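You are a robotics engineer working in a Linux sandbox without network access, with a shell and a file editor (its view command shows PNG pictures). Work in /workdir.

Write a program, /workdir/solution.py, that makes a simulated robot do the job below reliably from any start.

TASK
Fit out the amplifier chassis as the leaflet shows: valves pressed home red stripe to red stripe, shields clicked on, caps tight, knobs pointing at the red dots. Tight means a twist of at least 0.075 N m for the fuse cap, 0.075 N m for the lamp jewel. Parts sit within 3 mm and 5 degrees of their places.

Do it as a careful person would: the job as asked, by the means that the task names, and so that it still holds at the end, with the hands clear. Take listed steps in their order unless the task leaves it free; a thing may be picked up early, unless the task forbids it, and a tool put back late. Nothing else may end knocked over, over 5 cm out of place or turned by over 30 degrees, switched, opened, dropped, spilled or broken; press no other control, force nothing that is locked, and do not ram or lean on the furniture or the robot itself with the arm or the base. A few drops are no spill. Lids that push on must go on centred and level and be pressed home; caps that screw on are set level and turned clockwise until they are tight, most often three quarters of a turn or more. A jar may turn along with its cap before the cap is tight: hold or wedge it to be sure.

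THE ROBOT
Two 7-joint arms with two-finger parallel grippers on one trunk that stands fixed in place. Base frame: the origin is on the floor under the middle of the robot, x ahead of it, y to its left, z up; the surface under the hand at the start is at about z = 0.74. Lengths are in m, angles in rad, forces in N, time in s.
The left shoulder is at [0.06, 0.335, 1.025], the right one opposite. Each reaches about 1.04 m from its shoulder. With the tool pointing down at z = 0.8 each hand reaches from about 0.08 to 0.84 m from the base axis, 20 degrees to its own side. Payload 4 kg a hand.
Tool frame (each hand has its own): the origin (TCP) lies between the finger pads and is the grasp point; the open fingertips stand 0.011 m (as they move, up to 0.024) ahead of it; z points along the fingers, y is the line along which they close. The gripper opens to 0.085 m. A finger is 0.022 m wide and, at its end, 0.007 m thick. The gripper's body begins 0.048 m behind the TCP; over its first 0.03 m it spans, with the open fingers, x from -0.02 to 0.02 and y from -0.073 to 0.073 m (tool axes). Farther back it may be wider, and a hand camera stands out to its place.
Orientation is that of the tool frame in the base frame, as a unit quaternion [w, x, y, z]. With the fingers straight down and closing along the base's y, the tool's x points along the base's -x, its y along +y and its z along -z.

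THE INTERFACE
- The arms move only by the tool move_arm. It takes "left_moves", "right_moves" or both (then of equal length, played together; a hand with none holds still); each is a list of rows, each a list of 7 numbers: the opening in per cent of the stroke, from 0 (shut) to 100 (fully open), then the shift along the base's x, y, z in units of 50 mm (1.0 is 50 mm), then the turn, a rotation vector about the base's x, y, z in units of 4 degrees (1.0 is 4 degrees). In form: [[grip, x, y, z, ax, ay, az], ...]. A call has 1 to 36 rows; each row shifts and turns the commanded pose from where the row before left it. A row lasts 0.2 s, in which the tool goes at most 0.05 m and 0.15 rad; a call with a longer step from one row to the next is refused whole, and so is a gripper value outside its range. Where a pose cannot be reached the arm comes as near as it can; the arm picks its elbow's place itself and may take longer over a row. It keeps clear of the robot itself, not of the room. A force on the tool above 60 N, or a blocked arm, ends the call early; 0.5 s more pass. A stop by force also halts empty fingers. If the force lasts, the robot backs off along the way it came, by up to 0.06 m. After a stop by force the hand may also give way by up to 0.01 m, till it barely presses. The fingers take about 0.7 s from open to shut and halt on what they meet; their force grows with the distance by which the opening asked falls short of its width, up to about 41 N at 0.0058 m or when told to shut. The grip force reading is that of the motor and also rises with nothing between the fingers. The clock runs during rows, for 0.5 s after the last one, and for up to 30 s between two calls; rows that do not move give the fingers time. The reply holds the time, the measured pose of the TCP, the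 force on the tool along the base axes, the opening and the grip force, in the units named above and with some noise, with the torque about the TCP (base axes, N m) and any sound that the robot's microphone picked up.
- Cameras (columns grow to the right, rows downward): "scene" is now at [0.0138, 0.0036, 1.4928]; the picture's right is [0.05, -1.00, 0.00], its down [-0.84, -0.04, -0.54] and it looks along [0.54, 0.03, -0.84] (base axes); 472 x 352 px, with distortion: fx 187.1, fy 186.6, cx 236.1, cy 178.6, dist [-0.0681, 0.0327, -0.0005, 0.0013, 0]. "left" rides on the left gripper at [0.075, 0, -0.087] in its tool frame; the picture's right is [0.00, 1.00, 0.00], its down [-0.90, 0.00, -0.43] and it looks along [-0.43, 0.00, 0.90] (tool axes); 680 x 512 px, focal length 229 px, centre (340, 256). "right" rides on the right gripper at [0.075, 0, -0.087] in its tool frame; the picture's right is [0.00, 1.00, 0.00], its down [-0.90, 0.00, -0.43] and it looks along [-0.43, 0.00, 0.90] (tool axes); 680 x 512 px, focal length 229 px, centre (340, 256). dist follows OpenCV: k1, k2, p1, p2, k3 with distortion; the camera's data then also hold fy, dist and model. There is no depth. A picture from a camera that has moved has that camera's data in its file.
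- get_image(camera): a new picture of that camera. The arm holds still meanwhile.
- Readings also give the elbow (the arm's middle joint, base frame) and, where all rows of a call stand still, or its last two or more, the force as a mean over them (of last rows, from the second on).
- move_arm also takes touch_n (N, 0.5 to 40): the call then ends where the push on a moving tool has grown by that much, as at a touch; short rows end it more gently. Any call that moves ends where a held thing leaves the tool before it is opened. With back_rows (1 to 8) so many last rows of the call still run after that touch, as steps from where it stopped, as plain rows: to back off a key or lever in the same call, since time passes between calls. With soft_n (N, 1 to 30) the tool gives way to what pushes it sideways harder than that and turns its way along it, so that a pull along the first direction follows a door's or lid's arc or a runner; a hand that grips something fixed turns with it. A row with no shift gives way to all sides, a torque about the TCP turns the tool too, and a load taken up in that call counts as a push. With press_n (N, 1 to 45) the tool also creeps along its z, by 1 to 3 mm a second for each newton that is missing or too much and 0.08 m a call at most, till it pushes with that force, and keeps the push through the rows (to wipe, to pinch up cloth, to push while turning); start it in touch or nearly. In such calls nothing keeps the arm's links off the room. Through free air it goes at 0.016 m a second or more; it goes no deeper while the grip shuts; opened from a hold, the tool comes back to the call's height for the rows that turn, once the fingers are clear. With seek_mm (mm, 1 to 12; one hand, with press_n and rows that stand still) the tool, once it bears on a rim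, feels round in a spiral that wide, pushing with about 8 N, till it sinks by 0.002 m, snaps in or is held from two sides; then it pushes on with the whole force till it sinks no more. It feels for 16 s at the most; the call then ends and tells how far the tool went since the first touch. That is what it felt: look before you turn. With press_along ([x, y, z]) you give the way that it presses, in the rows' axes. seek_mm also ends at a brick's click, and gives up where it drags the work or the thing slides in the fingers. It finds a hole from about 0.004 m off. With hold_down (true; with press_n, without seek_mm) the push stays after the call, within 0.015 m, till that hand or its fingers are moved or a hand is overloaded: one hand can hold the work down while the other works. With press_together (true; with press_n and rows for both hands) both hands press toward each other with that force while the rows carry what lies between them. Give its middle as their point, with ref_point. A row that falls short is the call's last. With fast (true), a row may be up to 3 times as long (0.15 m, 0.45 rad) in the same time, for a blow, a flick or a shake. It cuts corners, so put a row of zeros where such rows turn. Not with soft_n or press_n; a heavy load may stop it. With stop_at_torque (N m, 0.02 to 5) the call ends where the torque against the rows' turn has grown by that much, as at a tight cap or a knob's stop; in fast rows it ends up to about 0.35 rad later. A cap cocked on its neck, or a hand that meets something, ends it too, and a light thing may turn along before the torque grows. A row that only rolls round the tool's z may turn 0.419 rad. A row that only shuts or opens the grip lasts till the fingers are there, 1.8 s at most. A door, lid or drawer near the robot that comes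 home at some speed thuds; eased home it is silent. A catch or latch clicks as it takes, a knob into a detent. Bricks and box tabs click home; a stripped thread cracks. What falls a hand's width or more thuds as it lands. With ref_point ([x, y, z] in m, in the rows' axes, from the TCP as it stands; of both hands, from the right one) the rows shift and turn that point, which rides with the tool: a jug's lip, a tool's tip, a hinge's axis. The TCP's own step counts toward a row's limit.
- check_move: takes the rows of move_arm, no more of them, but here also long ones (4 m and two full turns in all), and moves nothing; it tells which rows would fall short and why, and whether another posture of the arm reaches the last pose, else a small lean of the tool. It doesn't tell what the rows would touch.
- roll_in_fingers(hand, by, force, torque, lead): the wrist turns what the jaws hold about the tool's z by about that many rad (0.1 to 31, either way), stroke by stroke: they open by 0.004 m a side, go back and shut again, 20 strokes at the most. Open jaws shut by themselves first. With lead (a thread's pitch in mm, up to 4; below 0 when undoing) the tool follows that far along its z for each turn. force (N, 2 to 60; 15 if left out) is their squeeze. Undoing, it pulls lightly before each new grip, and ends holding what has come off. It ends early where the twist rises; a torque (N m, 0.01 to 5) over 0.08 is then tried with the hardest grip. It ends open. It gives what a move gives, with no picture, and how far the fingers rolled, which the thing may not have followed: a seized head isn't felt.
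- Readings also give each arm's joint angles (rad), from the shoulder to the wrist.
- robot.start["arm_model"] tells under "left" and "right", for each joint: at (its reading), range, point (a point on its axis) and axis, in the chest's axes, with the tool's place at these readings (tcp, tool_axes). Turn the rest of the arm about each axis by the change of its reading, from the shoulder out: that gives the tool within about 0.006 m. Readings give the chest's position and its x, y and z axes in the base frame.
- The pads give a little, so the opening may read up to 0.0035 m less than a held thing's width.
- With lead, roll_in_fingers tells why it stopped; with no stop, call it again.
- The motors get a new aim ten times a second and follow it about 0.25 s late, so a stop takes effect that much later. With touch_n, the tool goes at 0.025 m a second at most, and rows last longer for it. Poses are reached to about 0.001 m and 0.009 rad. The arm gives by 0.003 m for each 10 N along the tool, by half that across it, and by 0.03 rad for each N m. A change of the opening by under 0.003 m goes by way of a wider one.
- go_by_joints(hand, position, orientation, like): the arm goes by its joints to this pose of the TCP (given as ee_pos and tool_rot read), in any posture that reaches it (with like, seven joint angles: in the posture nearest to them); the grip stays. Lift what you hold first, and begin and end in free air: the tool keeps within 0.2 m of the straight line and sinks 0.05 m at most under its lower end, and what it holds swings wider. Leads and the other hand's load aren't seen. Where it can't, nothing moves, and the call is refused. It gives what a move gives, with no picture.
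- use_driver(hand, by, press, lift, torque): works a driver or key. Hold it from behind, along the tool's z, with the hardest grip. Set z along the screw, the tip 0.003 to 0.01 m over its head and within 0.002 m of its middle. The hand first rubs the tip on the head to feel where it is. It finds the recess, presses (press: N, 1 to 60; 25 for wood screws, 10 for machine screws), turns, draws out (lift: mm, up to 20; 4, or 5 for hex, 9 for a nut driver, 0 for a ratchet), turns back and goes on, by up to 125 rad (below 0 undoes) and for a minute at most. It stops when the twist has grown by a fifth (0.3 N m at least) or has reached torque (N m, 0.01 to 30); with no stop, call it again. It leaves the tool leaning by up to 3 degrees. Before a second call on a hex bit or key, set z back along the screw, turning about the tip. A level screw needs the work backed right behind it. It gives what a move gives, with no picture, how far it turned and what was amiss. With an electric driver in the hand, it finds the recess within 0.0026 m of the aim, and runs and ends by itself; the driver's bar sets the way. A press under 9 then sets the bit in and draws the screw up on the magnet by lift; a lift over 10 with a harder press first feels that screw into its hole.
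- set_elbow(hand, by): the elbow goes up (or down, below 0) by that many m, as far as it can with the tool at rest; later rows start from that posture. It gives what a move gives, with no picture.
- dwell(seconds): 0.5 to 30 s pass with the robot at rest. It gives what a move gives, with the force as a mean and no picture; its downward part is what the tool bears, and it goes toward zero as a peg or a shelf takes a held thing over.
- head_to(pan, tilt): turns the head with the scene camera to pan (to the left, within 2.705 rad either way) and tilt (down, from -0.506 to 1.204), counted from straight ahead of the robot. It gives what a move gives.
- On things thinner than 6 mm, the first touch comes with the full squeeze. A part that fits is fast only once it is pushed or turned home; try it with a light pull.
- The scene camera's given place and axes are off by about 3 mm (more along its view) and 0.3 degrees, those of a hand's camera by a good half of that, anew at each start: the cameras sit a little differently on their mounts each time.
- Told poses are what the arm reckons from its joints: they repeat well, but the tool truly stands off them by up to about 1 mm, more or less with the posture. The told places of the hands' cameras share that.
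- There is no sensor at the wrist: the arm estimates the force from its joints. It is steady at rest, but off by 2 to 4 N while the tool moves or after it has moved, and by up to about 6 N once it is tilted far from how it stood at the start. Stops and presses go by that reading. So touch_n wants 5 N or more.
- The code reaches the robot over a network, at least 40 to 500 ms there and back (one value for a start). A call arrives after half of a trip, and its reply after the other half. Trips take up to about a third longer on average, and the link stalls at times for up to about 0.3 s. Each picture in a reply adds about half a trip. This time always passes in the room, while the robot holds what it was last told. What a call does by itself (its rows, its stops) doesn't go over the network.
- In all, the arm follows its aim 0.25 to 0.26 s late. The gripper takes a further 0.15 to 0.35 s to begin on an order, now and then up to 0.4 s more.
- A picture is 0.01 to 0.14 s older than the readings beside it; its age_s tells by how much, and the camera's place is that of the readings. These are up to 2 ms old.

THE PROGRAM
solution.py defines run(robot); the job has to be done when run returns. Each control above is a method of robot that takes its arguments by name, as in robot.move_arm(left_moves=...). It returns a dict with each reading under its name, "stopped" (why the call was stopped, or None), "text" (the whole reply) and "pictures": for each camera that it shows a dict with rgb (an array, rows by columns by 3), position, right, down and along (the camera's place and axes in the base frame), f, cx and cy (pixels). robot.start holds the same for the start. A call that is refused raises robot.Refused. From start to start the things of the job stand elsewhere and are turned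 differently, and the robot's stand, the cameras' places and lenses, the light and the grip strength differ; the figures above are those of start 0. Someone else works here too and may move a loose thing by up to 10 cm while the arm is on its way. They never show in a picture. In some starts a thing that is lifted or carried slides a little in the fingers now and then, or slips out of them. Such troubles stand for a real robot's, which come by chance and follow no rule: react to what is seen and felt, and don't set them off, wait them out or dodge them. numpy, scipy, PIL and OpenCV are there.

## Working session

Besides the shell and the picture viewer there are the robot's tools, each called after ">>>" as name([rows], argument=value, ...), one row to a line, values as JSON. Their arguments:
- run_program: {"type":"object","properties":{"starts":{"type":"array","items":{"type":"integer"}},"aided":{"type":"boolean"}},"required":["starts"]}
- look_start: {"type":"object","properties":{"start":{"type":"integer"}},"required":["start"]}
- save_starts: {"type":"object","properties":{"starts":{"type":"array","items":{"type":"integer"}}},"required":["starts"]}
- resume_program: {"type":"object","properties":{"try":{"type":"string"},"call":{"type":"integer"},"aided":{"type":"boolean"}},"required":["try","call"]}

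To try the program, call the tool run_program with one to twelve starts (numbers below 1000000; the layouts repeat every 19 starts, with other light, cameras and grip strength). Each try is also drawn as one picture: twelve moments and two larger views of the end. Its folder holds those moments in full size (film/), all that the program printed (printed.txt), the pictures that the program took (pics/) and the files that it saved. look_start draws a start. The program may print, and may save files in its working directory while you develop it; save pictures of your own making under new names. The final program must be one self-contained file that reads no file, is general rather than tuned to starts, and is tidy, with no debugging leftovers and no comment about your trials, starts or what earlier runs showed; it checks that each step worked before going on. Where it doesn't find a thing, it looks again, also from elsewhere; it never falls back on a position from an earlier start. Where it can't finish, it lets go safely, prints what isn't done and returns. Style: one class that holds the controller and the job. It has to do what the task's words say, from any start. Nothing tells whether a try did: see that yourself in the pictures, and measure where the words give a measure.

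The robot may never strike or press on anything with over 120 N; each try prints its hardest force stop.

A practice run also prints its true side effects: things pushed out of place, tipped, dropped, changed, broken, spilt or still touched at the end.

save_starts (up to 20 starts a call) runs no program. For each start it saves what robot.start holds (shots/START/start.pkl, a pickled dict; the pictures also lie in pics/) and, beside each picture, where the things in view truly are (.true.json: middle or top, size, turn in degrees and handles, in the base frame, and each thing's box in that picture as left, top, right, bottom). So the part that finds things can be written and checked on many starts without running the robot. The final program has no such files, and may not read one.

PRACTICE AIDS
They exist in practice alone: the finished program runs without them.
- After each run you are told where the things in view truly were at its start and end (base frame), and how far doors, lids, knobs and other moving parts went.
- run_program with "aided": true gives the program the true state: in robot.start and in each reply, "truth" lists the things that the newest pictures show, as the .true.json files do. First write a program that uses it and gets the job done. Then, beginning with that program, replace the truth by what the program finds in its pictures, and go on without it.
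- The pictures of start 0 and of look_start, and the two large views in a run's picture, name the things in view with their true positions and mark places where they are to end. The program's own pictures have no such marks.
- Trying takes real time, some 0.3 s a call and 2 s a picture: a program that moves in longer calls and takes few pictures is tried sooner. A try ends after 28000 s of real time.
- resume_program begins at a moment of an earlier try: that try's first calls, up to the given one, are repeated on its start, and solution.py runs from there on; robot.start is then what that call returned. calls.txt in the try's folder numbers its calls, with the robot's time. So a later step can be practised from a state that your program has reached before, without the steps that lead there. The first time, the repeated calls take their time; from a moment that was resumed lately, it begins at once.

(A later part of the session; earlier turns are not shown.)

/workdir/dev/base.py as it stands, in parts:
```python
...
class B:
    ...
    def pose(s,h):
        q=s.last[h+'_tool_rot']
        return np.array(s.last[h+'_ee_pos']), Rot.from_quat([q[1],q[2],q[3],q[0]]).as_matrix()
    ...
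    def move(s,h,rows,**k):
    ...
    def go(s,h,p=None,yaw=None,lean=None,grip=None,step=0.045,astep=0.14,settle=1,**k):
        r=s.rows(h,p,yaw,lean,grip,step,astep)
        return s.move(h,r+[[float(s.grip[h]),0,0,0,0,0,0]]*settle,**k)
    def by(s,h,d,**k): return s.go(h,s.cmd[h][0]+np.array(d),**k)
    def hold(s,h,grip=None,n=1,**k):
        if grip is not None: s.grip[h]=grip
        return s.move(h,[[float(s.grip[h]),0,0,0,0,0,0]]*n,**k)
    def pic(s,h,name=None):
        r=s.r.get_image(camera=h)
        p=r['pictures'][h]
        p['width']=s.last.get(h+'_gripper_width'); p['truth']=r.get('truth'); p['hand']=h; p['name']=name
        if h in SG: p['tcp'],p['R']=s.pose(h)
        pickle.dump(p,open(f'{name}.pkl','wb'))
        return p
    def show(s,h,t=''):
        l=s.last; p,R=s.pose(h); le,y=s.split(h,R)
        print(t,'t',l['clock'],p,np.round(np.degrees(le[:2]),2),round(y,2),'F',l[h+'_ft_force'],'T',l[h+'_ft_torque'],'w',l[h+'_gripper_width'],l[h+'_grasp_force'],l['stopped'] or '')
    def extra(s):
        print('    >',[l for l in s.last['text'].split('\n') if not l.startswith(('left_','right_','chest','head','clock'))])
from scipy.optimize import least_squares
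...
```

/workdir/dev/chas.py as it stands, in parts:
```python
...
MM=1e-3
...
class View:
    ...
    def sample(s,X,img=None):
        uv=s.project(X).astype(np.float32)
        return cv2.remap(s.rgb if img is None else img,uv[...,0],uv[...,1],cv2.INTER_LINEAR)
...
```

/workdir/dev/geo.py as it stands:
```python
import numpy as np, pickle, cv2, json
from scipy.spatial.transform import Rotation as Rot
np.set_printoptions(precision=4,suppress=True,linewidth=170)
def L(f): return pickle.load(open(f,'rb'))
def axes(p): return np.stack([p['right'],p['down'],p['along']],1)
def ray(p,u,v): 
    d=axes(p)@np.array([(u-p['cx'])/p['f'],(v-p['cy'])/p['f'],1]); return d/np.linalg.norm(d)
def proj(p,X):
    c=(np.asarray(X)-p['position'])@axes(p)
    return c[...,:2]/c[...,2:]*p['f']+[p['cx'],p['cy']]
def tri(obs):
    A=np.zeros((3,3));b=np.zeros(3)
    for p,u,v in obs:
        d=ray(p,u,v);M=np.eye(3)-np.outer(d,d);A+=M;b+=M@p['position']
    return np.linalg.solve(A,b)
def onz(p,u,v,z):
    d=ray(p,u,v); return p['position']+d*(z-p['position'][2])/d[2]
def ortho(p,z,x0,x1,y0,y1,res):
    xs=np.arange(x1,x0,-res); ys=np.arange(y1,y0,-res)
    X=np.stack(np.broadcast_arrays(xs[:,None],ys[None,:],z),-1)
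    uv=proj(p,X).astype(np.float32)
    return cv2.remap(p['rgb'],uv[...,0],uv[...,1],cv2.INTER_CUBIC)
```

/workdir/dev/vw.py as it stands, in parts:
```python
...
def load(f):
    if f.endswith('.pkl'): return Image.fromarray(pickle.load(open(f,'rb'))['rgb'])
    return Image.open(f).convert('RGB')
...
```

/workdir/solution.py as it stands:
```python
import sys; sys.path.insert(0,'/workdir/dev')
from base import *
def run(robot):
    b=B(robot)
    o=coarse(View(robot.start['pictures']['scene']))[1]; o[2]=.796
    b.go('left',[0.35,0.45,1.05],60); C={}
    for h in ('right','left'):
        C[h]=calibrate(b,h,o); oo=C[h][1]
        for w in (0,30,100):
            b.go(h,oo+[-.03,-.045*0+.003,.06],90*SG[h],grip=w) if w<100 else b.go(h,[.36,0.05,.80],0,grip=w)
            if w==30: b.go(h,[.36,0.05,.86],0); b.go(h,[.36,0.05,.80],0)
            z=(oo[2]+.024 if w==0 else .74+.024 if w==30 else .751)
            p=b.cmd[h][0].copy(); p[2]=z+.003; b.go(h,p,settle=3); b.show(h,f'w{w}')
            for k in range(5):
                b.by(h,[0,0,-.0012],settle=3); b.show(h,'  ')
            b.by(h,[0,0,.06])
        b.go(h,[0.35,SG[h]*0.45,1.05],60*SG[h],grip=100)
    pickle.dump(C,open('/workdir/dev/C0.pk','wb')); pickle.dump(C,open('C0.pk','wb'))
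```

```bash
cd /workdir; cat runs/007*/printed.txt | sed 's/ T \[.*\] w/ w/' | cut -c1-150; tail -1 runs/007*/calls.txt
```

```text
right mount [ 0.0008  0.0009 -0.0012  0.001   0.0007 -0.0005] origin [ 0.5148 -0.0001  0.7965] -0.0442588536084378
w0 t 33.4 [0.4846 0.0025 0.8228] [-0.16  0.16] -89.84 F [-1.6, -0.1, -1.2] w 0.0 33.1 
   t 34.9 [0.4845 0.0027 0.8218] [-0.16  0.16] -89.84 F [-2.3, -0.9, 0.0] w 0.0 33.2 
   t 36.5 [0.4846 0.003  0.8206] [-0.08  0.08] -89.84 F [-1.5, -0.5, 0.6] w 0.0 33.3 
   t 38.0 [0.4849 0.0027 0.82  ] [-0.08  0.08] -89.84 F [0.1, 0.0, 0.9] w 0.0 33.3 
   t 39.5 [0.4848 0.0027 0.82  ] [-0.08  0.08] -89.84 F [-1.3, -0.4, 3.6] w 0.0 31.0 
   t 41.1 [0.4848 0.0027 0.8199] [-0.08  0.08] -89.84 F [-1.9, -1.2, 5.0] w 0.0 31.5 
w30 t 50.3 [0.3593 0.049  0.7663] [ 0.23 -0.11] 0.0 F [-0.9, 0.6, -1.3] w 0.026 0.1 
   t 51.9 [0.3596 0.0491 0.7649] [ 0.23 -0.11] 0.0 F [-1.6, 0.8, -1.4] w 0.026 0.1 
   t 53.4 [0.3596 0.0491 0.764 ] [ 0.23 -0.11] 0.0 F [-0.4, 0.9, -1.2] w 0.026 0.1 
   t 55.0 [0.3598 0.0493 0.7639] [ 0.11 -0.11] 0.0 F [-1.2, 0.7, 2.0] w 0.026 0.0 
   t 56.5 [0.3598 0.0494 0.7638] [ 0.11 -0.11] 0.0 F [-1.7, 0.1, 4.0] w 0.026 0.0 
   t 58.0 [0.3598 0.0494 0.7638] [ 0.11 -0.11] 0.0 F [-2.1, -0.7, 6.5] w 0.026 0.2 
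w100 t 62.8 [0.3593 0.0491 0.7538] [ 0.11 -0.11] 0.0 F [-1.0, 0.8, -1.0] w 0.0852 0.0 
   t 64.4 [0.3596 0.0495 0.7524] [ 0.11 -0.11] -0.11 F [-1.5, 1.0, -1.8] w 0.0852 0.1 
   t 65.9 [0.3597 0.0494 0.7515] [ 0.11 -0.11] -0.11 F [-1.3, 0.4, -0.9] w 0.0852 0.0 
   t 67.4 [0.3597 0.0496 0.751 ] [0. 0.] -0.11 F [-1.2, 0.7, 3.3] w 0.0852 0.2 
   t 69.0 [0.3597 0.0496 0.751 ] [-0.   -0.11] -0.11 F [-1.4, 0.0, 6.1] w 0.0852 0.7 
   t 70.5 [0.3597 0.0496 0.751 ] [-0.   -0.11] -0.11 F [-1.4, -0.8, 7.5] w 0.0856 0.6 
left mount [-0.001   0.0011  0.0003  0.0007 -0.0015  0.0007] origin [0.5144 0.     0.7968] -0.022679077718864182
w0 t 107.3 [0.4839 0.0044 0.824 ] [ 0.16 -0.  ] 89.92 F [-0.9, -1.4, 1.6] w 0.0 32.6 
   t 108.9 [0.484  0.0042 0.8228] [ 0.16 -0.  ] 89.92 F [-1.0, -0.9, 1.8] w 0.0 33.2 
   t 110.4 [0.4842 0.0041 0.8221] [ 0.08 -0.08] 89.92 F [-2.4, -1.4, 1.3] w 0.0 33.2 
   t 112.0 [0.4842 0.004  0.8199] [ 0.16 -0.  ] 89.92 F [-0.8, -0.8, 2.2] w 0.0 32.9 
   t 113.5 [0.4845 0.0037 0.8197] [ 0.08 -0.08] 89.92 F [0.3, -1.6, 4.1] w 0.0 30.6 
   t 115.0 [0.4844 0.0038 0.8197] [ 0.08 -0.08] 89.92 F [-0.3, -1.0, 6.2] w 0.0 31.4 
w30 t 123.8 [0.3592 0.0512 0.7669] [0.   0.11] 0.0 F [-1.6, -0.6, 1.2] w 0.026 0.1 
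   t 125.3 [0.3592 0.0512 0.7664] [0.   0.11] 0.0 F [-1.9, -1.5, 2.1] w 0.026 0.1 
   t 126.9 [0.3593 0.051  0.765 ] [0.   0.11] 0.0 F [-1.9, -1.7, 1.3] w 0.026 0.2 
   t 128.4 [0.3595 0.051  0.764 ] [0.   0.11] 0.0 F [-1.2, -1.6, 2.2] w 0.026 0.0 
   t 129.9 [0.3598 0.0509 0.7638] [0. 0.] 0.0 F [-0.4, -1.5, 4.2] w 0.026 0.0 
   t 131.5 [0.3598 0.0509 0.7637] [0. 0.] 0.0 F [-0.8, -1.0, 7.3] w 0.026 0.0 
w100 t 136.2 [0.3592 0.0509 0.7544] [0.11 0.23] 0.0 F [-1.0, -1.1, 2.1] w 0.0852 0.0 
   t 137.8 [0.3595 0.0509 0.7531] [0.11 0.23] 0.0 F [-1.1, -1.6, 1.2] w 0.0852 0.0 
   t 139.3 [0.3594 0.051  0.7521] [0.11 0.23] 0.0 F [-1.5, -2.1, 1.1] w 0.0852 0.1 
   t 140.8 [0.3595 0.0508 0.7512] [0.11 0.23] 0.0 F [-0.3, -2.1, 0.9] w 0.0852 0.2 
   t 142.4 [0.3597 0.0507 0.7507] [0.   0.23] 0.0 F [-0.9, -1.8, 4.4] w 0.0852 0.3 
   t 144.0 [0.3597 0.0507 0.7507] [0.   0.11] -0.0 F [-1.4, -1.7, 7.3] w 0.0852 0.0 
83 148.6 s move_arm
```

```bash
cd /workdir; cat > /tmp/t.py <<'EOF'
import sys; sys.path.insert(0,'/workdir/dev')
from base import *
from geo import L
from scipy.optimize import minimize
C=L('dev/C0.pk')
a=np.linspace(0,2*np.pi,60,endpoint=False); U=np.stack([np.cos(a),np.sin(a),0*a],1)
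def en(V,c,r):
    e=0
    for v in V:
        px=np.linalg.norm(c-v.p)/229*.6
        d=v.sample((c+U*(r+px))[None])-v.sample((c+U*(r-px))[None]); e+=np.sqrt(np.linalg.norm(d,axis=-1)).mean()
    return e
for h in C:
    V=[View(L(f'runs/007_start0/cal_{h}{k}.pkl'),C[h][0]) for k in (0,1,2,3,4,5)]
    if h=='right': V+=[View(L(f'runs/003_start0/ch2.pkl'),C[h][0]),View(L(f'runs/004_start0/c0.pkl'),C[h][0])]
    o=C[h][1]
    for n,c,r in [('lamp hole',(-58,-72,9),4.9),('lamp rim',(-58,-72,9),9),('fuse hole',(-58,-122,18),3.4),('fuse rim',(-58,-122,18),7.6)]:
        best=None
        for z in (-3,0,3):
            x0=np.r_[c,r]+[0,0,z,0]
            s=minimize(lambda x:-en(V,o+x[:3]*MM,x[3]*MM),x0,method='Nelder-Mead',options=dict(initial_simplex=x0+np.vstack([np.zeros(4),np.diag([1,1,1,.3])]),xatol=.02))
            if best is None or s.fun<best.fun: best=s
        print(h,n,best.x.round(2),round(best.fun,1))
EOF
python3 /tmp/t.py
```

```text
right lamp hole [-58.04 -71.93  10.9    4.66] -71.5
right lamp rim [-58.12 -71.98  10.26   9.02] -51.1
right fuse hole [ -58.12 -121.93   17.87    3.33] -53.5
right fuse rim [ -58.11 -121.83   17.49    7.94] -56.3
left lamp hole [-58.   -72.08  10.78   4.59] -59.0
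left lamp rim [-58.04 -72.15  10.11   9.02] -39.6
left fuse hole [ -57.96 -122.22   17.65    3.28] -33.5
left fuse rim [ -58.   -122.16   17.15    7.94] -35.0
```

```bash
cd /workdir
cat >> dev/base.py <<'EOF'
def tr(p,name):
    return [(t['centre'],t['yaw'],t['tilt']) for t in (p['truth'] or []) if t['name']==name]
def pct(w): return float(np.clip(w/.085*100,0,100))
EOF
cat > dev/e5.py <<'EOF'
import sys; sys.path.insert(0,'/workdir/dev')
from base import *
def run(robot):
    b=B(robot); C=pickle.load(open('/workdir/dev/C0.pk','rb'))
    b.go('right',[0.35,-0.45,1.05],-60)
    h='left'; o=C[h][1]
    for name,xy,ztip,d,tgt in [('fuse',(.360,.288),.767,.00635,(-.058,-.122,.018)),('pilot bulb',(.331,.006),.756,.010,(-.058,-.072,.011))]:
        foot=.744 if name=='fuse' else .74
        b.go(h,[*xy,.90],10,grip=pct(d+.02)); b.go(h,[*xy,ztip+.024+.03]); b.pic(h,name+'0')
        b.go(h,[*xy,ztip+.024],step=.02); b.pic(h,name+'1'); b.show(h,'at')
        b.hold(h,pct(d-.003),2); b.show(h,'grip'); b.pic(h,name+'2')
        b.by(h,[0,0,.03],step=.01); b.show(h,'lift'); print(tr(b.pic(h,name+'3'),name))
        L=ztip+.024-foot
        b.go(h,[*xy,.90]); T=o+tgt
        b.go(h,[T[0],T[1],.90],0); b.go(h,T+[0,0,L+.004],0); b.show(h,'hover'); print(tr(b.pic(h,name+'4'),name),T)
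        b.move(h,[[b.grip[h],0,0,0,0,0,0]]*3,press_n=8,seek_mm=3); b.show(h,'seek'); b.extra(); print(tr(b.pic(h,name+'5'),name))
        b.hold(h,pct(d+.008),2); b.show(h,'open'); b.by(h,[0,0,.03],step=.01); b.extra(); print(tr(b.pic(h,name+'6'),name))
        b.by(h,[0,0,.03])
    b.go(h,[0.35,0.45,1.05],60)
    h='right'; o=C[h][1]
    for name,xy,ztip,d,tgt in [('lamp jewel',(.387,-.133),.744,.021,(-.058,-.072,.011)),('fuse cap',(.329,-.244),.745,.018,(-.058,-.122,.018))]:
        b.go(h,[*xy,.90],0,grip=pct(d+.012)); b.go(h,[*xy,ztip+.024+.03]); b.pic(h,name+'0')
        b.go(h,[*xy,ztip+.024],step=.02); b.pic(h,name+'1'); b.show(h,'at')
        b.hold(h,pct(d-.003),2); b.show(h,'grip'); b.pic(h,name+'2')
        b.by(h,[0,0,.03],step=.01); b.show(h,'lift'); print(tr(b.pic(h,name+'3'),name))
        L=ztip+.024-.74
        b.go(h,[*xy,.90]); T=o+tgt
        b.go(h,[T[0],T[1],.90],20); b.go(h,T+[0,0,L+.02],20); b.show(h,'hover'); print(tr(b.pic(h,name+'4'),name),T)
        b.go(h,T+[0,0,L+.003],step=.005,touch_n=6); b.show(h,'low')
        b.move(h,[[b.grip[h],0,0,0,0,0,0]]*3,press_n=6); b.show(h,'press'); b.extra(); print(tr(b.pic(h,name+'5'),name))
        for k in range(6):
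            b.move(h,[[b.grip[h],0,0,0,0,0,-2]]*6+[[b.grip[h],0,0,0,0,0,0]]*2,press_n=5); b.show(h,'turn'); b.extra()
        print(tr(b.pic(h,name+'6'),name))
        b.hold(h,pct(d+.008),2); b.show(h,'open'); b.by(h,[0,0,.03],step=.01); b.extra(); print(tr(b.pic(h,name+'7'),name))
        b.by(h,[0,0,.03]); b.go(h,None,0)
EOF
sed -i "s/print('  resync',h,s.last\['stopped'\],pm-p,.*; s.cmd/s.cmd/" dev/base.py
cp dev/e5.py solution.py
```

```text
(no output)
```

>>> run_program(starts=[0], aided=true)

```text
start 0: the program ran to its end; ended at 154 s after 96 calls; force stops 0; side effects: none; picture: runs/008_start0/film.png
truly, at the start (base frame, m): fuse middle [0.36, 0.288, 0.76], turned -96.0 degrees; pilot bulb middle [0.331, 0.006, 0.753], turned -172.0 degrees; fuse cap middle [0.329, -0.244, 0.749], turned -155.0 degrees; lamp jewel middle [0.387, -0.133, 0.751], turned 12.0 degrees; small valve middle [0.471, 0.223, 0.782], turned -131.0 degrees; small valve middle [0.419, 0.281, 0.782], turned -36.0 degrees; small valve middle [0.413, 0.23, 0.782], turned -76.0 degrees; valve shield middle [0.728, -0.268, 0.773], turned -94.0 degrees; valve shield middle [0.617, -0.303, 0.773], turned 28.0 degrees; valve shield middle [0.612, -0.249, 0.773], turned 105.0 degrees; power valve middle [0.65, 0.306, 0.781], turned -165.0 degrees; power valve middle [0.528, 0.217, 0.787], turned -151.0 degrees; rectifier valve middle [0.476, 0.275, 0.794], turned -71.0 degrees; amplifier knob middle [0.489, -0.204, 0.748], turned -55.0 degrees; amplifier knob middle [0.534, -0.195, 0.748], turned -132.0 degrees; amplifier knob middle [0.422, -0.249, 0.748], turned -169.0 degrees
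truly, at the end (base frame, m): fuse middle [0.457, -0.122, 0.812], turned -106.0 degrees; pilot bulb middle [0.457, -0.072, 0.81], turned 178.0 degrees; fuse cap middle [0.457, -0.122, 0.824], turned -63.0 degrees; lamp jewel middle [0.457, -0.072, 0.819], turned 115.0 degrees; small valve middle [0.471, 0.223, 0.782], turned -131.0 degrees; small valve middle [0.419, 0.281, 0.782], turned -36.0 degrees; small valve middle [0.413, 0.23, 0.782], turned -76.0 degrees; valve shield middle [0.728, -0.268, 0.773], turned -94.0 degrees; valve shield middle [0.617, -0.303, 0.773], turned 28.0 degrees; valve shield middle [0.612, -0.249, 0.773], turned 105.0 degrees; power valve middle [0.65, 0.306, 0.781], turned -165.0 degrees; power valve middle [0.528, 0.217, 0.787], turned -151.0 degrees; rectifier valve middle [0.476, 0.275, 0.794], turned -71.0 degrees; amplifier knob middle [0.489, -0.204, 0.748], turned -55.0 degrees; amplifier knob middle [0.534, -0.195, 0.748], turned -132.0 degrees; amplifier knob middle [0.422, -0.249, 0.748], turned -169.0 degrees
 -267.57 F [0.3, 0.7, 0.6] T [-0.14, 0.0, -0.08] w 0.0293 0.0 
    > ["right joints allow a turn about the tool's z of: [1.92, -6.109]"]
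[([0.457, -0.072, 0.819], 115.0, 0)]
at t 112.7 [ 0.3288 -0.2441  0.7662] [0.11 0.11] -0.23 F [0.2, 0.9, -0.4] T [-0.03, -0.03, -0.07] w 0.0304 0.1 
grip t 115.2 [ 0.3289 -0.244   0.7666] [ 0.11 -0.  ] -0.23 F [-0.8, -0.5, 0.6] T [0.14, -0.16, -0.03] w 0.0175 11.2 
lift t 117.4 [ 0.3287 -0.2435  0.7968] [ 0.11 -0.  ] -0.34 F [-1.5, 0.1, -1.9] T [0.04, -0.28, -0.21] w 0.0175 11.3 
[([0.329, -0.243, 0.779], -155.0, 1)]
hover t 122.2 [ 0.4563 -0.1216  0.8607] [0.32 0.17] 19.92 F [-1.8, -0.1, -0.9] T [-0.01, -0.2, -0.1] w 0.0175 10.6 
[([0.457, -0.121, 0.843], -135.0, 1)] [ 0.4568 -0.1221  0.8145]
low t 124.3 [ 0.4565 -0.1225  0.843 ] [0.09 0.13] 19.81 F [0.3, -1.2, -0.7] T [-0.2, -0.02, -0.09] w 0.0175 10.6 
press t 125.7 [ 0.4565 -0.1224  0.843 ] [0.11 0.02] 19.81 F [-0.5, -3.2, 5.3] T [-0.22, 0.15, -0.09] w 0.0175 10.0 
    > ["right joints allow a turn about the tool's z of: [6.283, -1.047]"]
[([0.457, -0.122, 0.825], -135.0, 0)]
turn t 128.5 [ 0.4565 -0.1221  0.8427] [ 0.31 -0.2 ] -28.38 F [-2.3, -2.7, 4.7] T [-0.25, 0.02, -0.26] w 0.0175 10.9 
    > ["right joints allow a turn about the tool's z of: [6.283, -1.92]"]
turn t 130.9 [ 0.4567 -0.1219  0.8423] [ 0.18 -0.14] -76.1 F [-3.6, -1.4, 4.5] T [-0.14, -0.17, -0.03] w 0.0175 11.0 
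    > ["right joints allow a turn about the tool's z of: [5.411, -2.793]"]
turn t 133.3 [ 0.4569 -0.1219  0.8421] [ 0.17 -0.56] -124.05 F [-1.6, -1.3, 4.1] T [-0.17, -0.33, 0.02] w 0.0175 10.4 
    > ["right joints allow a turn about the tool's z of: [4.538, -3.491]"]
turn t 135.7 [ 0.4571 -0.1221  0.8418] [-0.21 -0.36] -172.2 F [-1.0, -1.1, 6.2] T [-0.3, -0.05, -0.24] w 0.0175 10.6 
    > ["right joints allow a turn about the tool's z of: [3.665, -4.363]"]
turn t 138.3 [ 0.4572 -0.1225  0.8419] [-0.04 -0.11] -220.5 F [-0.4, -4.0, 3.2] T [0.0, -0.03, -0.21] w 0.0175 10.3 
    > ["right joints allow a turn about the tool's z of: [2.793, -5.236]"]
turn t 140.7 [ 0.4569 -0.1226  0.8417] [0.32 0.01] -268.06 F [-2.1, -4.2, 6.7] T [0.03, -0.3, -0.15] w 0.0175 10.8 
    > ["right joints allow a turn about the tool's z of: [2.094, -6.109]"]
[([0.457, -0.122, 0.824], -63.0, 0)]
open t 143.0 [ 0.457  -0.1226  0.8417] [0.24 0.09] -268.06 F [-0.4, -0.6, 0.1] T [0.09, -0.1, -0.19] w 0.0256 0.0 
    > ["right joints allow a turn about the tool's z of: [2.094, -6.109]"]
[([0.457, -0.122, 0.824], -63.0, 0)]
```

```bash
cd /workdir; cat runs/008*/printed.txt | cut -c1-330 | head -62; tail -1 runs/008*/calls.txt
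```

```text
at t 7.8 [0.3595 0.288  0.7906] [0.22 0.13] 9.87 F [-1.2, -0.7, 1.7] T [0.02, -0.32, -0.03] w 0.0268 0.1 
grip t 9.9 [0.3597 0.288  0.7908] [0.22 0.13] 9.87 F [-1.7, -0.5, 2.2] T [0.0, -0.43, -0.03] w 0.006 39.9 
lift t 12.1 [0.3596 0.2883 0.8209] [0.23 0.02] 9.87 F [-0.5, -1.1, 0.1] T [0.06, -0.25, -0.07] w 0.006 39.4 
[([0.36, 0.288, 0.79], -97.0, 0)]
hover t 17.9 [ 0.456  -0.1219  0.866 ] [-0.11 -0.11] 0.11 F [-2.0, -1.2, 0.7] T [0.05, -0.44, -0.02] w 0.006 39.1 
[([0.456, -0.122, 0.835], -106.0, 1)] [ 0.4564 -0.122   0.8148]
seek t 28.4 [ 0.456  -0.1211  0.8426] [-1.38 -0.92] 0.0 F [-1.0, -1.5, 1.1] T [0.05, -0.35, -0.1] w 0.006 39.3 stopped in row 3 (left hand): it sank and bears again, or is held from two sides; the commanded pose is now the measured one
    > ["left joints allow a turn about the tool's z of: [1.222, -5.934]", 'the left tool went since the first touch: [-0.0003, 0.0013, 0.0]', 'stopped in row 3 (left hand): it sank and bears again, or is held from two sides; the commanded pose is now the measured one']
[([0.457, -0.122, 0.812], -106.0, 2)]
open t 30.4 [ 0.456  -0.1212  0.8426] [-1.26 -0.92] 0.0 F [-1.0, -0.3, 1.3] T [0.03, -0.24, -0.08] w 0.0139 0.0 
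    > ["left joints allow a turn about the tool's z of: [1.222, -5.934]"]
[([0.457, -0.122, 0.812], -106.0, 0)]
at t 38.6 [0.3304 0.0058 0.7797] [0.33 0.14] 9.76 F [-1.6, -1.5, 1.7] T [0.2, -0.37, -0.1] w 0.03 0.1 
grip t 40.6 [0.3305 0.0058 0.78  ] [0.22 0.13] 10.21 F [-0.8, -1.5, 2.0] T [0.09, -0.25, -0.06] w 0.01 13.0 
lift t 42.7 [0.3313 0.0065 0.8098] [0.22 0.13] 10.21 F [-1.6, -1.7, 1.2] T [0.14, -0.42, 0.02] w 0.01 12.6 
[([0.332, 0.006, 0.783], -172.0, 1)]
hover t 47.5 [ 0.4561 -0.0723  0.8511] [ 0.11 -0.11] 0.0 F [-1.7, -2.4, 0.2] T [0.25, -0.44, 0.03] w 0.01 12.5 
[([0.457, -0.072, 0.825], 178.0, 1)] [ 0.4564 -0.072   0.8078]
seek t 50.4 [ 0.4561 -0.0721  0.8364] [0.11 0.  ] 0.11 F [-0.4, -1.3, 0.9] T [-0.04, -0.2, -0.11] w 0.01 12.2 stopped in row 3 (left hand): it sank and bears again, or is held from two sides; the commanded pose is now the measured one
    > ["left joints allow a turn about the tool's z of: [1.396, -6.109]", 'the left tool went since the first touch: [0.0004, -0.0004, -0.0009]', 'heard: snap', 'stopped in row 3 (left hand): it sank and bears again, or is held from two sides; the commanded pose is now the measured one']
[([0.457, -0.072, 0.81], 178.0, 0)]
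open t 52.4 [ 0.4561 -0.0721  0.8364] [0.11 0.  ] 0.11 F [-1.1, -1.0, -0.2] T [-0.03, -0.27, -0.07] w 0.018 0.0 
    > ["left joints allow a turn about the tool's z of: [1.396, -6.109]"]
[([0.457, -0.072, 0.81], 178.0, 0)]
at t 65.9 [ 0.3863 -0.133   0.7679] [-0.23 -0.12] 0.23 F [0.7, 0.4, -0.2] T [0.0, 0.18, -0.2] w 0.0329 0.0 
grip t 69.1 [ 0.3866 -0.1321  0.7676] [-0.23 -0.  ] 0.23 F [0.8, 0.7, -0.6] T [-0.06, 0.17, -0.25] w 0.0204 11.9 
lift t 71.2 [ 0.3867 -0.1325  0.7979] [-0.23 -0.12] 0.23 F [-1.5, 1.4, -1.5] T [-0.12, -0.11, -0.13] w 0.0204 11.2 
[([0.387, -0.132, 0.781], 13.0, 0)]
hover t 75.8 [ 0.4568 -0.0715  0.8551] [-0.09 -0.13] 20.04 F [-1.3, -0.2, 0.8] T [0.07, -0.13, -0.1] w 0.0204 12.2 
[([0.457, -0.071, 0.839], 33.0, 0)] [ 0.4568 -0.0721  0.8075]
low t 77.9 [ 0.4568 -0.0719  0.838 ] [-0.23 -0.04] 20.04 F [-0.6, 0.9, -1.1] T [-0.18, -0.23, -0.05] w 0.0199 10.8 
press t 79.2 [ 0.4575 -0.0722  0.8361] [-0.21 -0.15] 20.04 F [-2.0, -5.4, 5.4] T [0.36, -0.2, 0.0] w 0.0192 9.1 
    > ["right joints allow a turn about the tool's z of: [6.283, -1.047]"]
[([0.457, -0.072, 0.82], 43.0, 0)]
turn t 82.1 [ 0.4574 -0.0727  0.8358] [ 0.03 -0.36] -28.02 F [0.3, -3.2, 4.4] T [0.0, 0.05, -0.09] w 0.0192 8.4 
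    > ["right joints allow a turn about the tool's z of: [6.109, -1.92]"]
turn t 84.5 [ 0.457  -0.0727  0.8356] [-0.16 -0.02] -75.78 F [-1.9, -2.7, 4.3] T [-0.06, 0.02, -0.05] w 0.0192 8.0 
    > ["right joints allow a turn about the tool's z of: [5.236, -2.793]"]
turn t 86.9 [ 0.4567 -0.0725  0.8353] [-0.15  0.05] -124.05 F [-1.5, -0.8, 5.7] T [-0.25, -0.05, -0.03] w 0.0192 8.6 
    > ["right joints allow a turn about the tool's z of: [4.363, -3.491]"]
turn t 89.3 [ 0.4565 -0.0723  0.8351] [0.1  0.24] -171.74 F [-3.4, -1.7, 4.6] T [-0.18, -0.18, -0.22] w 0.0196 8.3 
    > ["right joints allow a turn about the tool's z of: [3.491, -4.363]"]
turn t 91.7 [ 0.4567 -0.072   0.8349] [-0.  0.] -219.77 F [-2.8, -2.3, 5.8] T [0.01, 0.0, -0.05] w 0.0196 8.5 
    > ["right joints allow a turn about the tool's z of: [2.793, -5.236]"]
turn t 94.2 [ 0.4569 -0.0719  0.8348] [ 0.09 -0.24] -267.73 F [-2.2, -0.7, 3.1] T [-0.15, -0.09, -0.07] w 0.0196 8.5 
    > ["right joints allow a turn about the tool's z of: [1.92, -6.109]"]
[([0.457, -0.072, 0.819], 115.0, 0)]
open t 96.5 [ 0.4569 -0.0719  0.8347] [ 0.08 -0.08] -267.57 F [0.3, 0.7, 0.6] T [-0.14, 0.0, -0.08] w 0.0293 0.0 
    > ["right joints allow a turn about the tool's z of: [1.92, -6.109]"]
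[([0.457, -0.072, 0.819], 115.0, 0)]
at t 112.7 [ 0.3288 -0.2441  0.7662] [0.11 0.11] -0.23 F [0.2, 0.9, -0.4] T [-0.03, -0.03, -0.07] w 0.0304 0.1 
grip t 115.2 [ 0.3289 -0.244   0.7666] [ 0.11 -0.  ] -0.23 F [-0.8, -0.5, 0.6] T [0.14, -0.16, -0.03] w 0.0175 11.2 
lift t 117.4 [ 0.3287 -0.2435  0.7968] [ 0.11 -0.  ] -0.34 F [-1.5, 0.1, -1.9] T [0.04, -0.28, -0.21] w 0.0175 11.3 
[([0.329, -0.243, 0.779], -155.0, 1)]
hover t 122.2 [ 0.4563 -0.1216  0.8607] [0.32 0.17] 19.92 F [-1.8, -0.1, -0.9] T [-0.01, -0.2, -0.1] w 0.0175 10.6 
[([0.457, -0.121, 0.843], -135.0, 1)] [ 0.4568 -0.1221  0.8145]
low t 124.3 [ 0.4565 -0.1225  0.843 ] [0.09 0.13] 19.81 F [0.3, -1.2, -0.7] T [-0.2, -0.02, -0.09] w 0.0175 10.6 
press t 125.7 [ 0.4565 -0.1224  0.843 ] [0.11 0.02] 19.81 F [-0.5, -3.2, 5.3] T [-0.22, 0.15, -0.09] w 0.0175 10.0 
    > ["right joints allow a turn about the tool's z of: [6.283, -1.047]"]
[([0.457, -0.122, 0.825], -135.0, 0)]
turn t 128.5 [ 0.4565 -0.1221  0.8427] [ 0.31 -0.2 ] -28.38 F [-2.3, -2.7, 4.7] T [-0.25, 0.02, -0.26] w 0.0175 10.9 
    > ["right joints allow a turn about the tool's z of: [6.283, -1.92]"]
96 154.0 s move_arm
```

```bash
cd /workdir; sed -i "s/if not l.startswith(('left_','right_','chest','head','clock'))/if not l.startswith(('left_','right_','chest','head','clock','stopped')) and 'allow a turn' not in l/" dev/base.py
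cat > dev/e6.py <<'EOF'
import sys; sys.path.insert(0,'/workdir/dev')
from base import *
def run(robot):
    b=B(robot); C=pickle.load(open('/workdir/dev/C0.pk','rb'))
    h='right'; o=C[h][1]; b.grip[h]=pct(.028)
    T=o+(-.058,-.122,0); name='fuse cap'
    b.go(h,[T[0],T[1],.88],20); b.go(h,[T[0],T[1],.8417],step=.02)
    b.hold(h,pct(.015),2); b.show(h,'grip')
    for k in range(9):
        b.move(h,[[b.grip[h],0,0,-.0008,0,0,-2]]*3+[[b.grip[h],0,0,0,0,0,0]]*3); b.show(h,'turn'); print('   ',tr(b.pic(h,'x'),name)); 
        if 'heard' in b.last['text']: b.extra()
    b.hold(h,pct(.028),2); b.by(h,[0,0,.04])
    T=o+(-.058,-.072,0); name='lamp jewel'
    b.go(h,[T[0],T[1],.88],-60,grip=pct(.03)); b.go(h,[T[0],T[1],.8347],step=.02)
    for k in range(2):
        b.last=robot.roll_in_fingers(hand=h,by=6,force=15,torque=.1,lead=1.5); b.show(h,'roll'); b.extra(); print('   ',tr(b.pic(h,'x'),name))
    b.cmd[h]=b.pose(h); b.grip[h]=pct(.03); b.hold(h); b.by(h,[0,0,.06]); b.go(h,[0.35,-0.45,1.05],-60)
    h='left'; o=C[h][1]
    for name,xy,yaw,foot,top,d,tgt,err in [('small valve',(.413,.230),-76,.753,.811,.021,(0,.035,.012),0),('small valve',(.419,.281),-36,.753,.811,.021,(0,.08,.012),6),('small valve',(.471,.223),-131,.753,.811,.021,(0,.125,.012),0)]:
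        ztip=top-.024; gy=max(yaw+90,0); n=f'sv{yaw}_'
        b.go(h,[*xy,.92],gy,grip=pct(d+.012)); b.go(h,[*xy,top+.034]); b.pic(h,n+'0')
        b.go(h,[*xy,ztip+.024],step=.02); b.pic(h,n+'1'); b.show(h,'at')
        b.hold(h,pct(d-.004),2); b.show(h,'grip')
        b.by(h,[0,0,.03],step=.01); b.show(h,'lift'); b.extra(); b.pic(h,n+'3')
        L=ztip+.024-foot
        b.go(h,[*xy,.93]); T=o+tgt; py=gy-90-yaw+err
        b.go(h,[T[0],T[1],.93],py); b.go(h,T+[0,0,L+.004]); b.show(h,'hover'); print(tr(b.pic(h,n+'4'),name),T)
        b.go(h,T+[0,0,L-.009],step=.002,touch_n=6); b.show(h,'touch'); b.extra(); print(tr(b.pic(h,n+'5'),name))
        b.move(h,[[b.grip[h],0,0,0,0,0,0]]*3,press_n=15,seek_mm=2); b.show(h,'seek'); b.extra(); print(tr(b.pic(h,n+'6'),name))
        b.hold(h,pct(d+.008),2); b.show(h,'open'); b.by(h,[0,0,.06],step=.015); b.extra(); print(tr(b.pic(h,n+'7'),name))
EOF
cp dev/e6.py solution.py
```

```text
(no output)
```

>>> resume_program(try="runs/008_start0", call=96, aided=true)

```text
start 0: the program ran to its end; ended at 330 s after 89 calls; force stops 0; side effects: none; picture: runs/009_start0/film.png
truly, at the start (base frame, m): fuse middle [0.36, 0.288, 0.76], turned -96.0 degrees; pilot bulb middle [0.331, 0.006, 0.753], turned -172.0 degrees; fuse cap middle [0.329, -0.244, 0.749], turned -155.0 degrees; lamp jewel middle [0.387, -0.133, 0.751], turned 12.0 degrees; small valve middle [0.471, 0.223, 0.782], turned -131.0 degrees; small valve middle [0.419, 0.281, 0.782], turned -36.0 degrees; small valve middle [0.413, 0.23, 0.782], turned -76.0 degrees; valve shield middle [0.728, -0.268, 0.773], turned -94.0 degrees; valve shield middle [0.617, -0.303, 0.773], turned 28.0 degrees; valve shield middle [0.612, -0.249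, 0.773], turned 105.0 degrees; power valve middle [0.65, 0.306, 0.781], turned -165.0 degrees; power valve middle [0.528, 0.217, 0.787], turned -151.0 degrees; rectifier valve middle [0.476, 0.275, 0.794], turned -71.0 degrees; amplifier knob middle [0.489, -0.204, 0.748], turned -55.0 degrees; amplifier knob middle [0.534, -0.195, 0.748], turned -132.0 degrees; amplifier knob middle [0.422, -0.249, 0.748], turned -169.0 degrees
truly, at the end (base frame, m): lamp jewel middle [0.457, -0.072, 0.818], turned 52.0 degrees; small valve middle [0.514, 0.124, 0.831], turned -88.0 degrees; small valve middle [0.515, 0.08, 0.83], turned -84.0 degrees; small valve middle [0.515, 0.035, 0.83], turned -90.0 degrees; valve shield middle [0.728, -0.268, 0.773], turned -94.0 degrees; valve shield middle [0.617, -0.303, 0.773], turned 28.0 degrees; valve shield middle [0.612, -0.249, 0.773], turned 105.0 degrees; power valve middle [0.65, 0.306, 0.781], turned -165.0 degrees; power valve middle [0.528, 0.217, 0.787], turned -151.0 degrees; rectifier valve middle [0.476, 0.275, 0.794], turned -72.0 degrees; amplifier knob middle [0.489, -0.204, 0.748], turned -55.0 degrees; amplifier knob middle [0.534, -0.195, 0.748], turned -132.0 degrees; amplifier knob middle [0.422, -0.249, 0.748], turned -169.0 degrees; amplifier knob middle [0.4, -0.175, 0.748], turned 20.0 degrees; amplifier chassis middle [0.52, 0.0, 0.799], turned -90.0 degrees; valve block middle [0.444, 0.252, 0.75], turned -96.0 degrees
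3] 6.19 F [-0.2, -1.4, 0.3] T [0.01, -0.29, 0.0] w 0.0208 19.0 stopped in row 6 (left hand): the force on the tool changed by as much as was asked; the commanded pose now lies on the row's line, as far along as the tool got
    > []
[([0.471, 0.223, 0.782], -131.0, 0), ([0.515, 0.08, 0.836], -84.0, 0), ([0.515, 0.035, 0.83], -90.0, 1)]
seek t 287.4 [0.5142 0.0797 0.8588] [ 0.13 -0.34] 6.19 F [-1.3, -0.9, 0.6] T [0.12, -0.36, 0.01] w 0.0208 19.2 stopped in row 3 (left hand): it sank and bears again, or is held from two sides; the commanded pose is now the measured one
    > ['the left tool went since the first touch: [-0.0001, -0.0001, -0.0049]', 'heard: snap']
[([0.471, 0.223, 0.782], -131.0, 0), ([0.515, 0.08, 0.83], -84.0, 0), ([0.515, 0.035, 0.83], -90.0, 0)]
open t 289.4 [0.5142 0.0796 0.8588] [ 0.13 -0.34] 6.19 F [-1.1, -1.7, 0.1] T [0.25, -0.36, -0.04] w 0.0288 0.1 
    > []
[([0.471, 0.223, 0.782], -131.0, 0), ([0.515, 0.08, 0.83], -84.0, 0), ([0.515, 0.035, 0.83], -90.0, 0)]
at t 296.5 [0.4725 0.2218 0.8192] [ 1.15 -1.03] 0.34 F [-3.1, -1.4, 18.2] T [0.68, -0.34, 0.08] w 0.0331 1.7 
grip t 298.6 [0.4731 0.2221 0.82  ] [ 1.03 -0.8 ] -0.0 F [-3.2, -2.0, 19.0] T [0.57, -0.35, 0.1] w 0.0208 18.6 
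lift t 300.4 [0.4713 0.2231 0.8411] [ 0.11 -0.23] -0.0 F [-1.7, -1.8, 0.3] T [0.19, -0.36, -0.1] w 0.0208 18.7 
    > []
hover t 305.7 [0.5141 0.1254 0.8728] [-0.07 -0.15] 41.11 F [-1.5, -0.1, 6.0] T [0.08, -0.31, 0.11] w 0.0208 18.8 
[([0.513, 0.124, 0.835], -90.0, 4), ([0.515, 0.08, 0.83], -84.0, 0), ([0.515, 0.035, 0.83], -90.0, 0)] [0.5144 0.125  0.8088]
touch t 307.7 [0.5147 0.1254 0.8684] [-0.11 -0.04] 41.11 F [-0.4, -2.9, -3.7] T [0.22, -0.36, 0.06] w 0.0208 18.7 stopped in row 5 (left hand): the force on the tool changed by as much as was asked; the commanded pose now lies on the row's line, as far along as the tool got
    > ['heard: snap']
[([0.514, 0.124, 0.831], -90.0, 4), ([0.515, 0.08, 0.83], -84.0, 0), ([0.515, 0.035, 0.83], -90.0, 0)]
seek t 325.4 [0.5143 0.125  0.8672] [-0.13 -0.29] 40.86 F [-0.2, 1.4, 7.6] T [0.17, -0.28, 0.05] w 0.0208 19.0 
    > ['the left tool went since the first touch: [-0.0002, -0.0006, -0.0009]']
[([0.513, 0.124, 0.831], -88.0, 5), ([0.515, 0.08, 0.83], -84.0, 0), ([0.515, 0.035, 0.83], -90.0, 0)]
open t 327.6 [0.5143 0.1249 0.8673] [ 0.01 -0.36] 40.6 F [-0.9, -0.9, 1.0] T [0.04, -0.07, -0.01] w 0.0288 0.1 
    > []
[([0.514, 0.124, 0.831], -88.0, 4), ([0.515, 0.08, 0.83], -84.0, 0), ([0.515, 0.035, 0.83], -90.0, 0)]
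```

```bash
cd /workdir; cat runs/009*/printed.txt | cut -c1-330 | head -45; tail -1 runs/009*/calls.txt
```

```text
grip t 159.2 [ 0.4569 -0.1222  0.8417] [-0.06  0.34] 20.15 F [-0.9, -1.0, -0.1] T [0.05, -0.14, -0.19] w 0.018 15.4 
turn t 161.1 [ 0.4568 -0.1222  0.8416] [-0.11  0.23] -3.9 F [-1.2, 1.0, -0.7] T [-0.06, -0.31, -0.16] w 0.0175 14.8 
    [([0.457, -0.122, 0.824], -86.0, 0)]
turn t 163.5 [ 0.4568 -0.1222  0.8417] [0.06 0.22] -28.13 F [0.4, 2.0, -1.3] T [-0.28, 0.06, -0.19] w 0.0175 14.7 
    [([0.457, -0.122, 0.824], -109.0, 0)]
turn t 165.8 [ 0.4569 -0.1223  0.8413] [0.15 0.31] -51.95 F [-2.1, 0.0, -0.3] T [-0.08, -0.19, -0.12] w 0.0175 14.9 
    [([0.457, -0.122, 0.824], -132.0, 0)]
turn t 168.1 [ 0.4569 -0.1222  0.8412] [0.07 0.09] -75.87 F [0.5, 2.0, -1.4] T [-0.4, 0.08, -0.15] w 0.0175 15.5 
    [([0.457, -0.122, 0.824], -156.0, 0)]
turn t 170.4 [ 0.4568 -0.1223  0.8412] [ 0.31 -0.19] -99.82 F [0.0, -0.7, -1.2] T [0.17, -0.06, -0.19] w 0.0175 14.5 
    [([0.457, -0.122, 0.824], -179.0, 0)]
turn t 172.8 [ 0.4568 -0.1223  0.8411] [ 0.36 -0.19] -123.69 F [-1.8, 3.9, -1.2] T [-0.37, -0.24, -0.11] w 0.0175 15.3 
    [([0.457, -0.122, 0.824], 158.0, 0)]
turn t 175.1 [ 0.4568 -0.1223  0.8411] [ 0.28 -0.16] -147.95 F [-1.7, 1.1, -0.9] T [-0.17, -0.2, -0.1] w 0.0175 15.0 
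    [([0.457, -0.122, 0.824], 134.0, 0)]
turn t 177.4 [ 0.4568 -0.1222  0.841 ] [ 0.14 -0.33] -172.09 F [0.3, 0.8, -2.9] T [-0.1, 0.06, -0.15] w 0.0175 15.0 
    [([0.457, -0.122, 0.824], 110.0, 0)]
turn t 179.8 [ 0.4567 -0.1222  0.8409] [-0.05 -0.34] -196.1 F [-1.9, 0.0, 2.1] T [0.06, -0.34, -0.07] w 0.0175 14.7 
    [([0.457, -0.122, 0.824], 86.0, 0)]
roll t 211.2 [ 0.4574 -0.0728  0.8354] [0.3  0.13] -223.79 F [-0.2, 0.7, -1.1] T [-0.21, 0.11, -0.14] w 0.0316 0.0 
    > ['fingers rolled: 6.004', 'strokes: 3']
    [([0.457, -0.072, 0.818], 131.0, 0)]
roll t 225.8 [ 0.457  -0.0723  0.8352] [0.36 0.06] -302.51 F [-0.5, 2.0, -2.7] T [-0.27, -0.11, -0.14] w 0.0316 0.1 the twist at the wrist rose to the torque asked for
    > ['fingers rolled: 1.239', 'strokes: 3']
    [([0.457, -0.072, 0.818], 52.0, 0)]
at t 242.0 [0.4127 0.2297 0.8107] [0.33 0.16] 13.89 F [-1.1, -2.3, 1.1] T [0.3, -0.37, 0.01] w 0.0331 0.0 
grip t 244.0 [0.4127 0.2298 0.811 ] [0.21 0.14] 13.89 F [-1.8, -2.2, 0.8] T [0.29, -0.47, -0.05] w 0.0208 18.7 
lift t 245.7 [0.413  0.2302 0.8412] [0.21 0.14] 13.89 F [-1.4, -0.8, 1.1] T [0.01, -0.29, -0.13] w 0.0208 19.1 
    > []
hover t 250.9 [0.5144 0.0353 0.8708] [0.34 0.  ] 0.11 F [-1.2, -1.4, 1.1] T [0.12, -0.31, -0.09] w 0.0208 18.6 
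[([0.471, 0.223, 0.782], -131.0, 0), ([0.419, 0.281, 0.782], -36.0, 0), ([0.514, 0.035, 0.842], -90.0, 0)] [0.5144 0.035  0.8088]
touch t 253.4 [0.5146 0.0346 0.8637] [0.34 0.  ] -0.0 F [0.0, -1.8, 1.2] T [0.26, -0.21, 0.05] w 0.0208 18.8 stopped in row 7 (left hand): the force on the tool changed by as much as was asked; the commanded pose now lies on the row's line, as far along as the tool got
    > []
[([0.471, 0.223, 0.782], -131.0, 0), ([0.419, 0.281, 0.782], -36.0, 0), ([0.515, 0.035, 0.835], -90.0, 1)]
seek t 262.1 [0.5148 0.0344 0.8586] [ 0.46 -0.23] 0.11 F [-1.1, -0.6, 1.6] T [-0.09, -0.26, 0.0] w 0.0208 19.0 stopped in row 3 (left hand): it sank and bears again, or is held from two sides; the commanded pose is now the measured one
    > ['the left tool went since the first touch: [0.0002, -0.0004, -0.0051]', 'heard: snap']
[([0.471, 0.223, 0.782], -131.0, 0), ([0.419, 0.281, 0.782], -36.0, 0), ([0.515, 0.035, 0.83], -90.0, 1)]
open t 264.1 [0.5147 0.0343 0.8586] [ 0.46 -0.23] 0.11 F [-1.1, -0.7, 1.9] T [-0.03, -0.29, 0.04] w 0.0288 0.1 
    > []
[([0.471, 0.223, 0.782], -131.0, 0), ([0.419, 0.281, 0.782], -36.0, 0), ([0.515, 0.035, 0.83], -90.0, 1)]
at t 271.8 [0.4186 0.2806 0.8109] [ 0.15 -0.05] 54.1 F [-1.4, -1.2, 1.1] T [-0.08, -0.43, 0.01] w 0.0329 0.1 
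grip t 273.9 [0.4186 0.2807 0.811 ] [ 0.15 -0.05] 54.1 F [-1.5, -1.3, 1.5] T [0.0, -0.47, 0.05] w 0.0208 19.2 
lift t 275.6 [0.4189 0.2806 0.8408] [ 0.15 -0.05] 54.1 F [-1.1, -2.2, 0.6] T [0.19, -0.27, -0.16] w 0.0208 19.0 
    > []
hover t 280.9 [0.5139 0.0799 0.8705] [ 0.01 -0.11] 6.19 F [-1.3, -1.4, 0.2] T [0.01, -0.34, 0.05] w 0.0208 19.5 
185 330.0 s get_image
```

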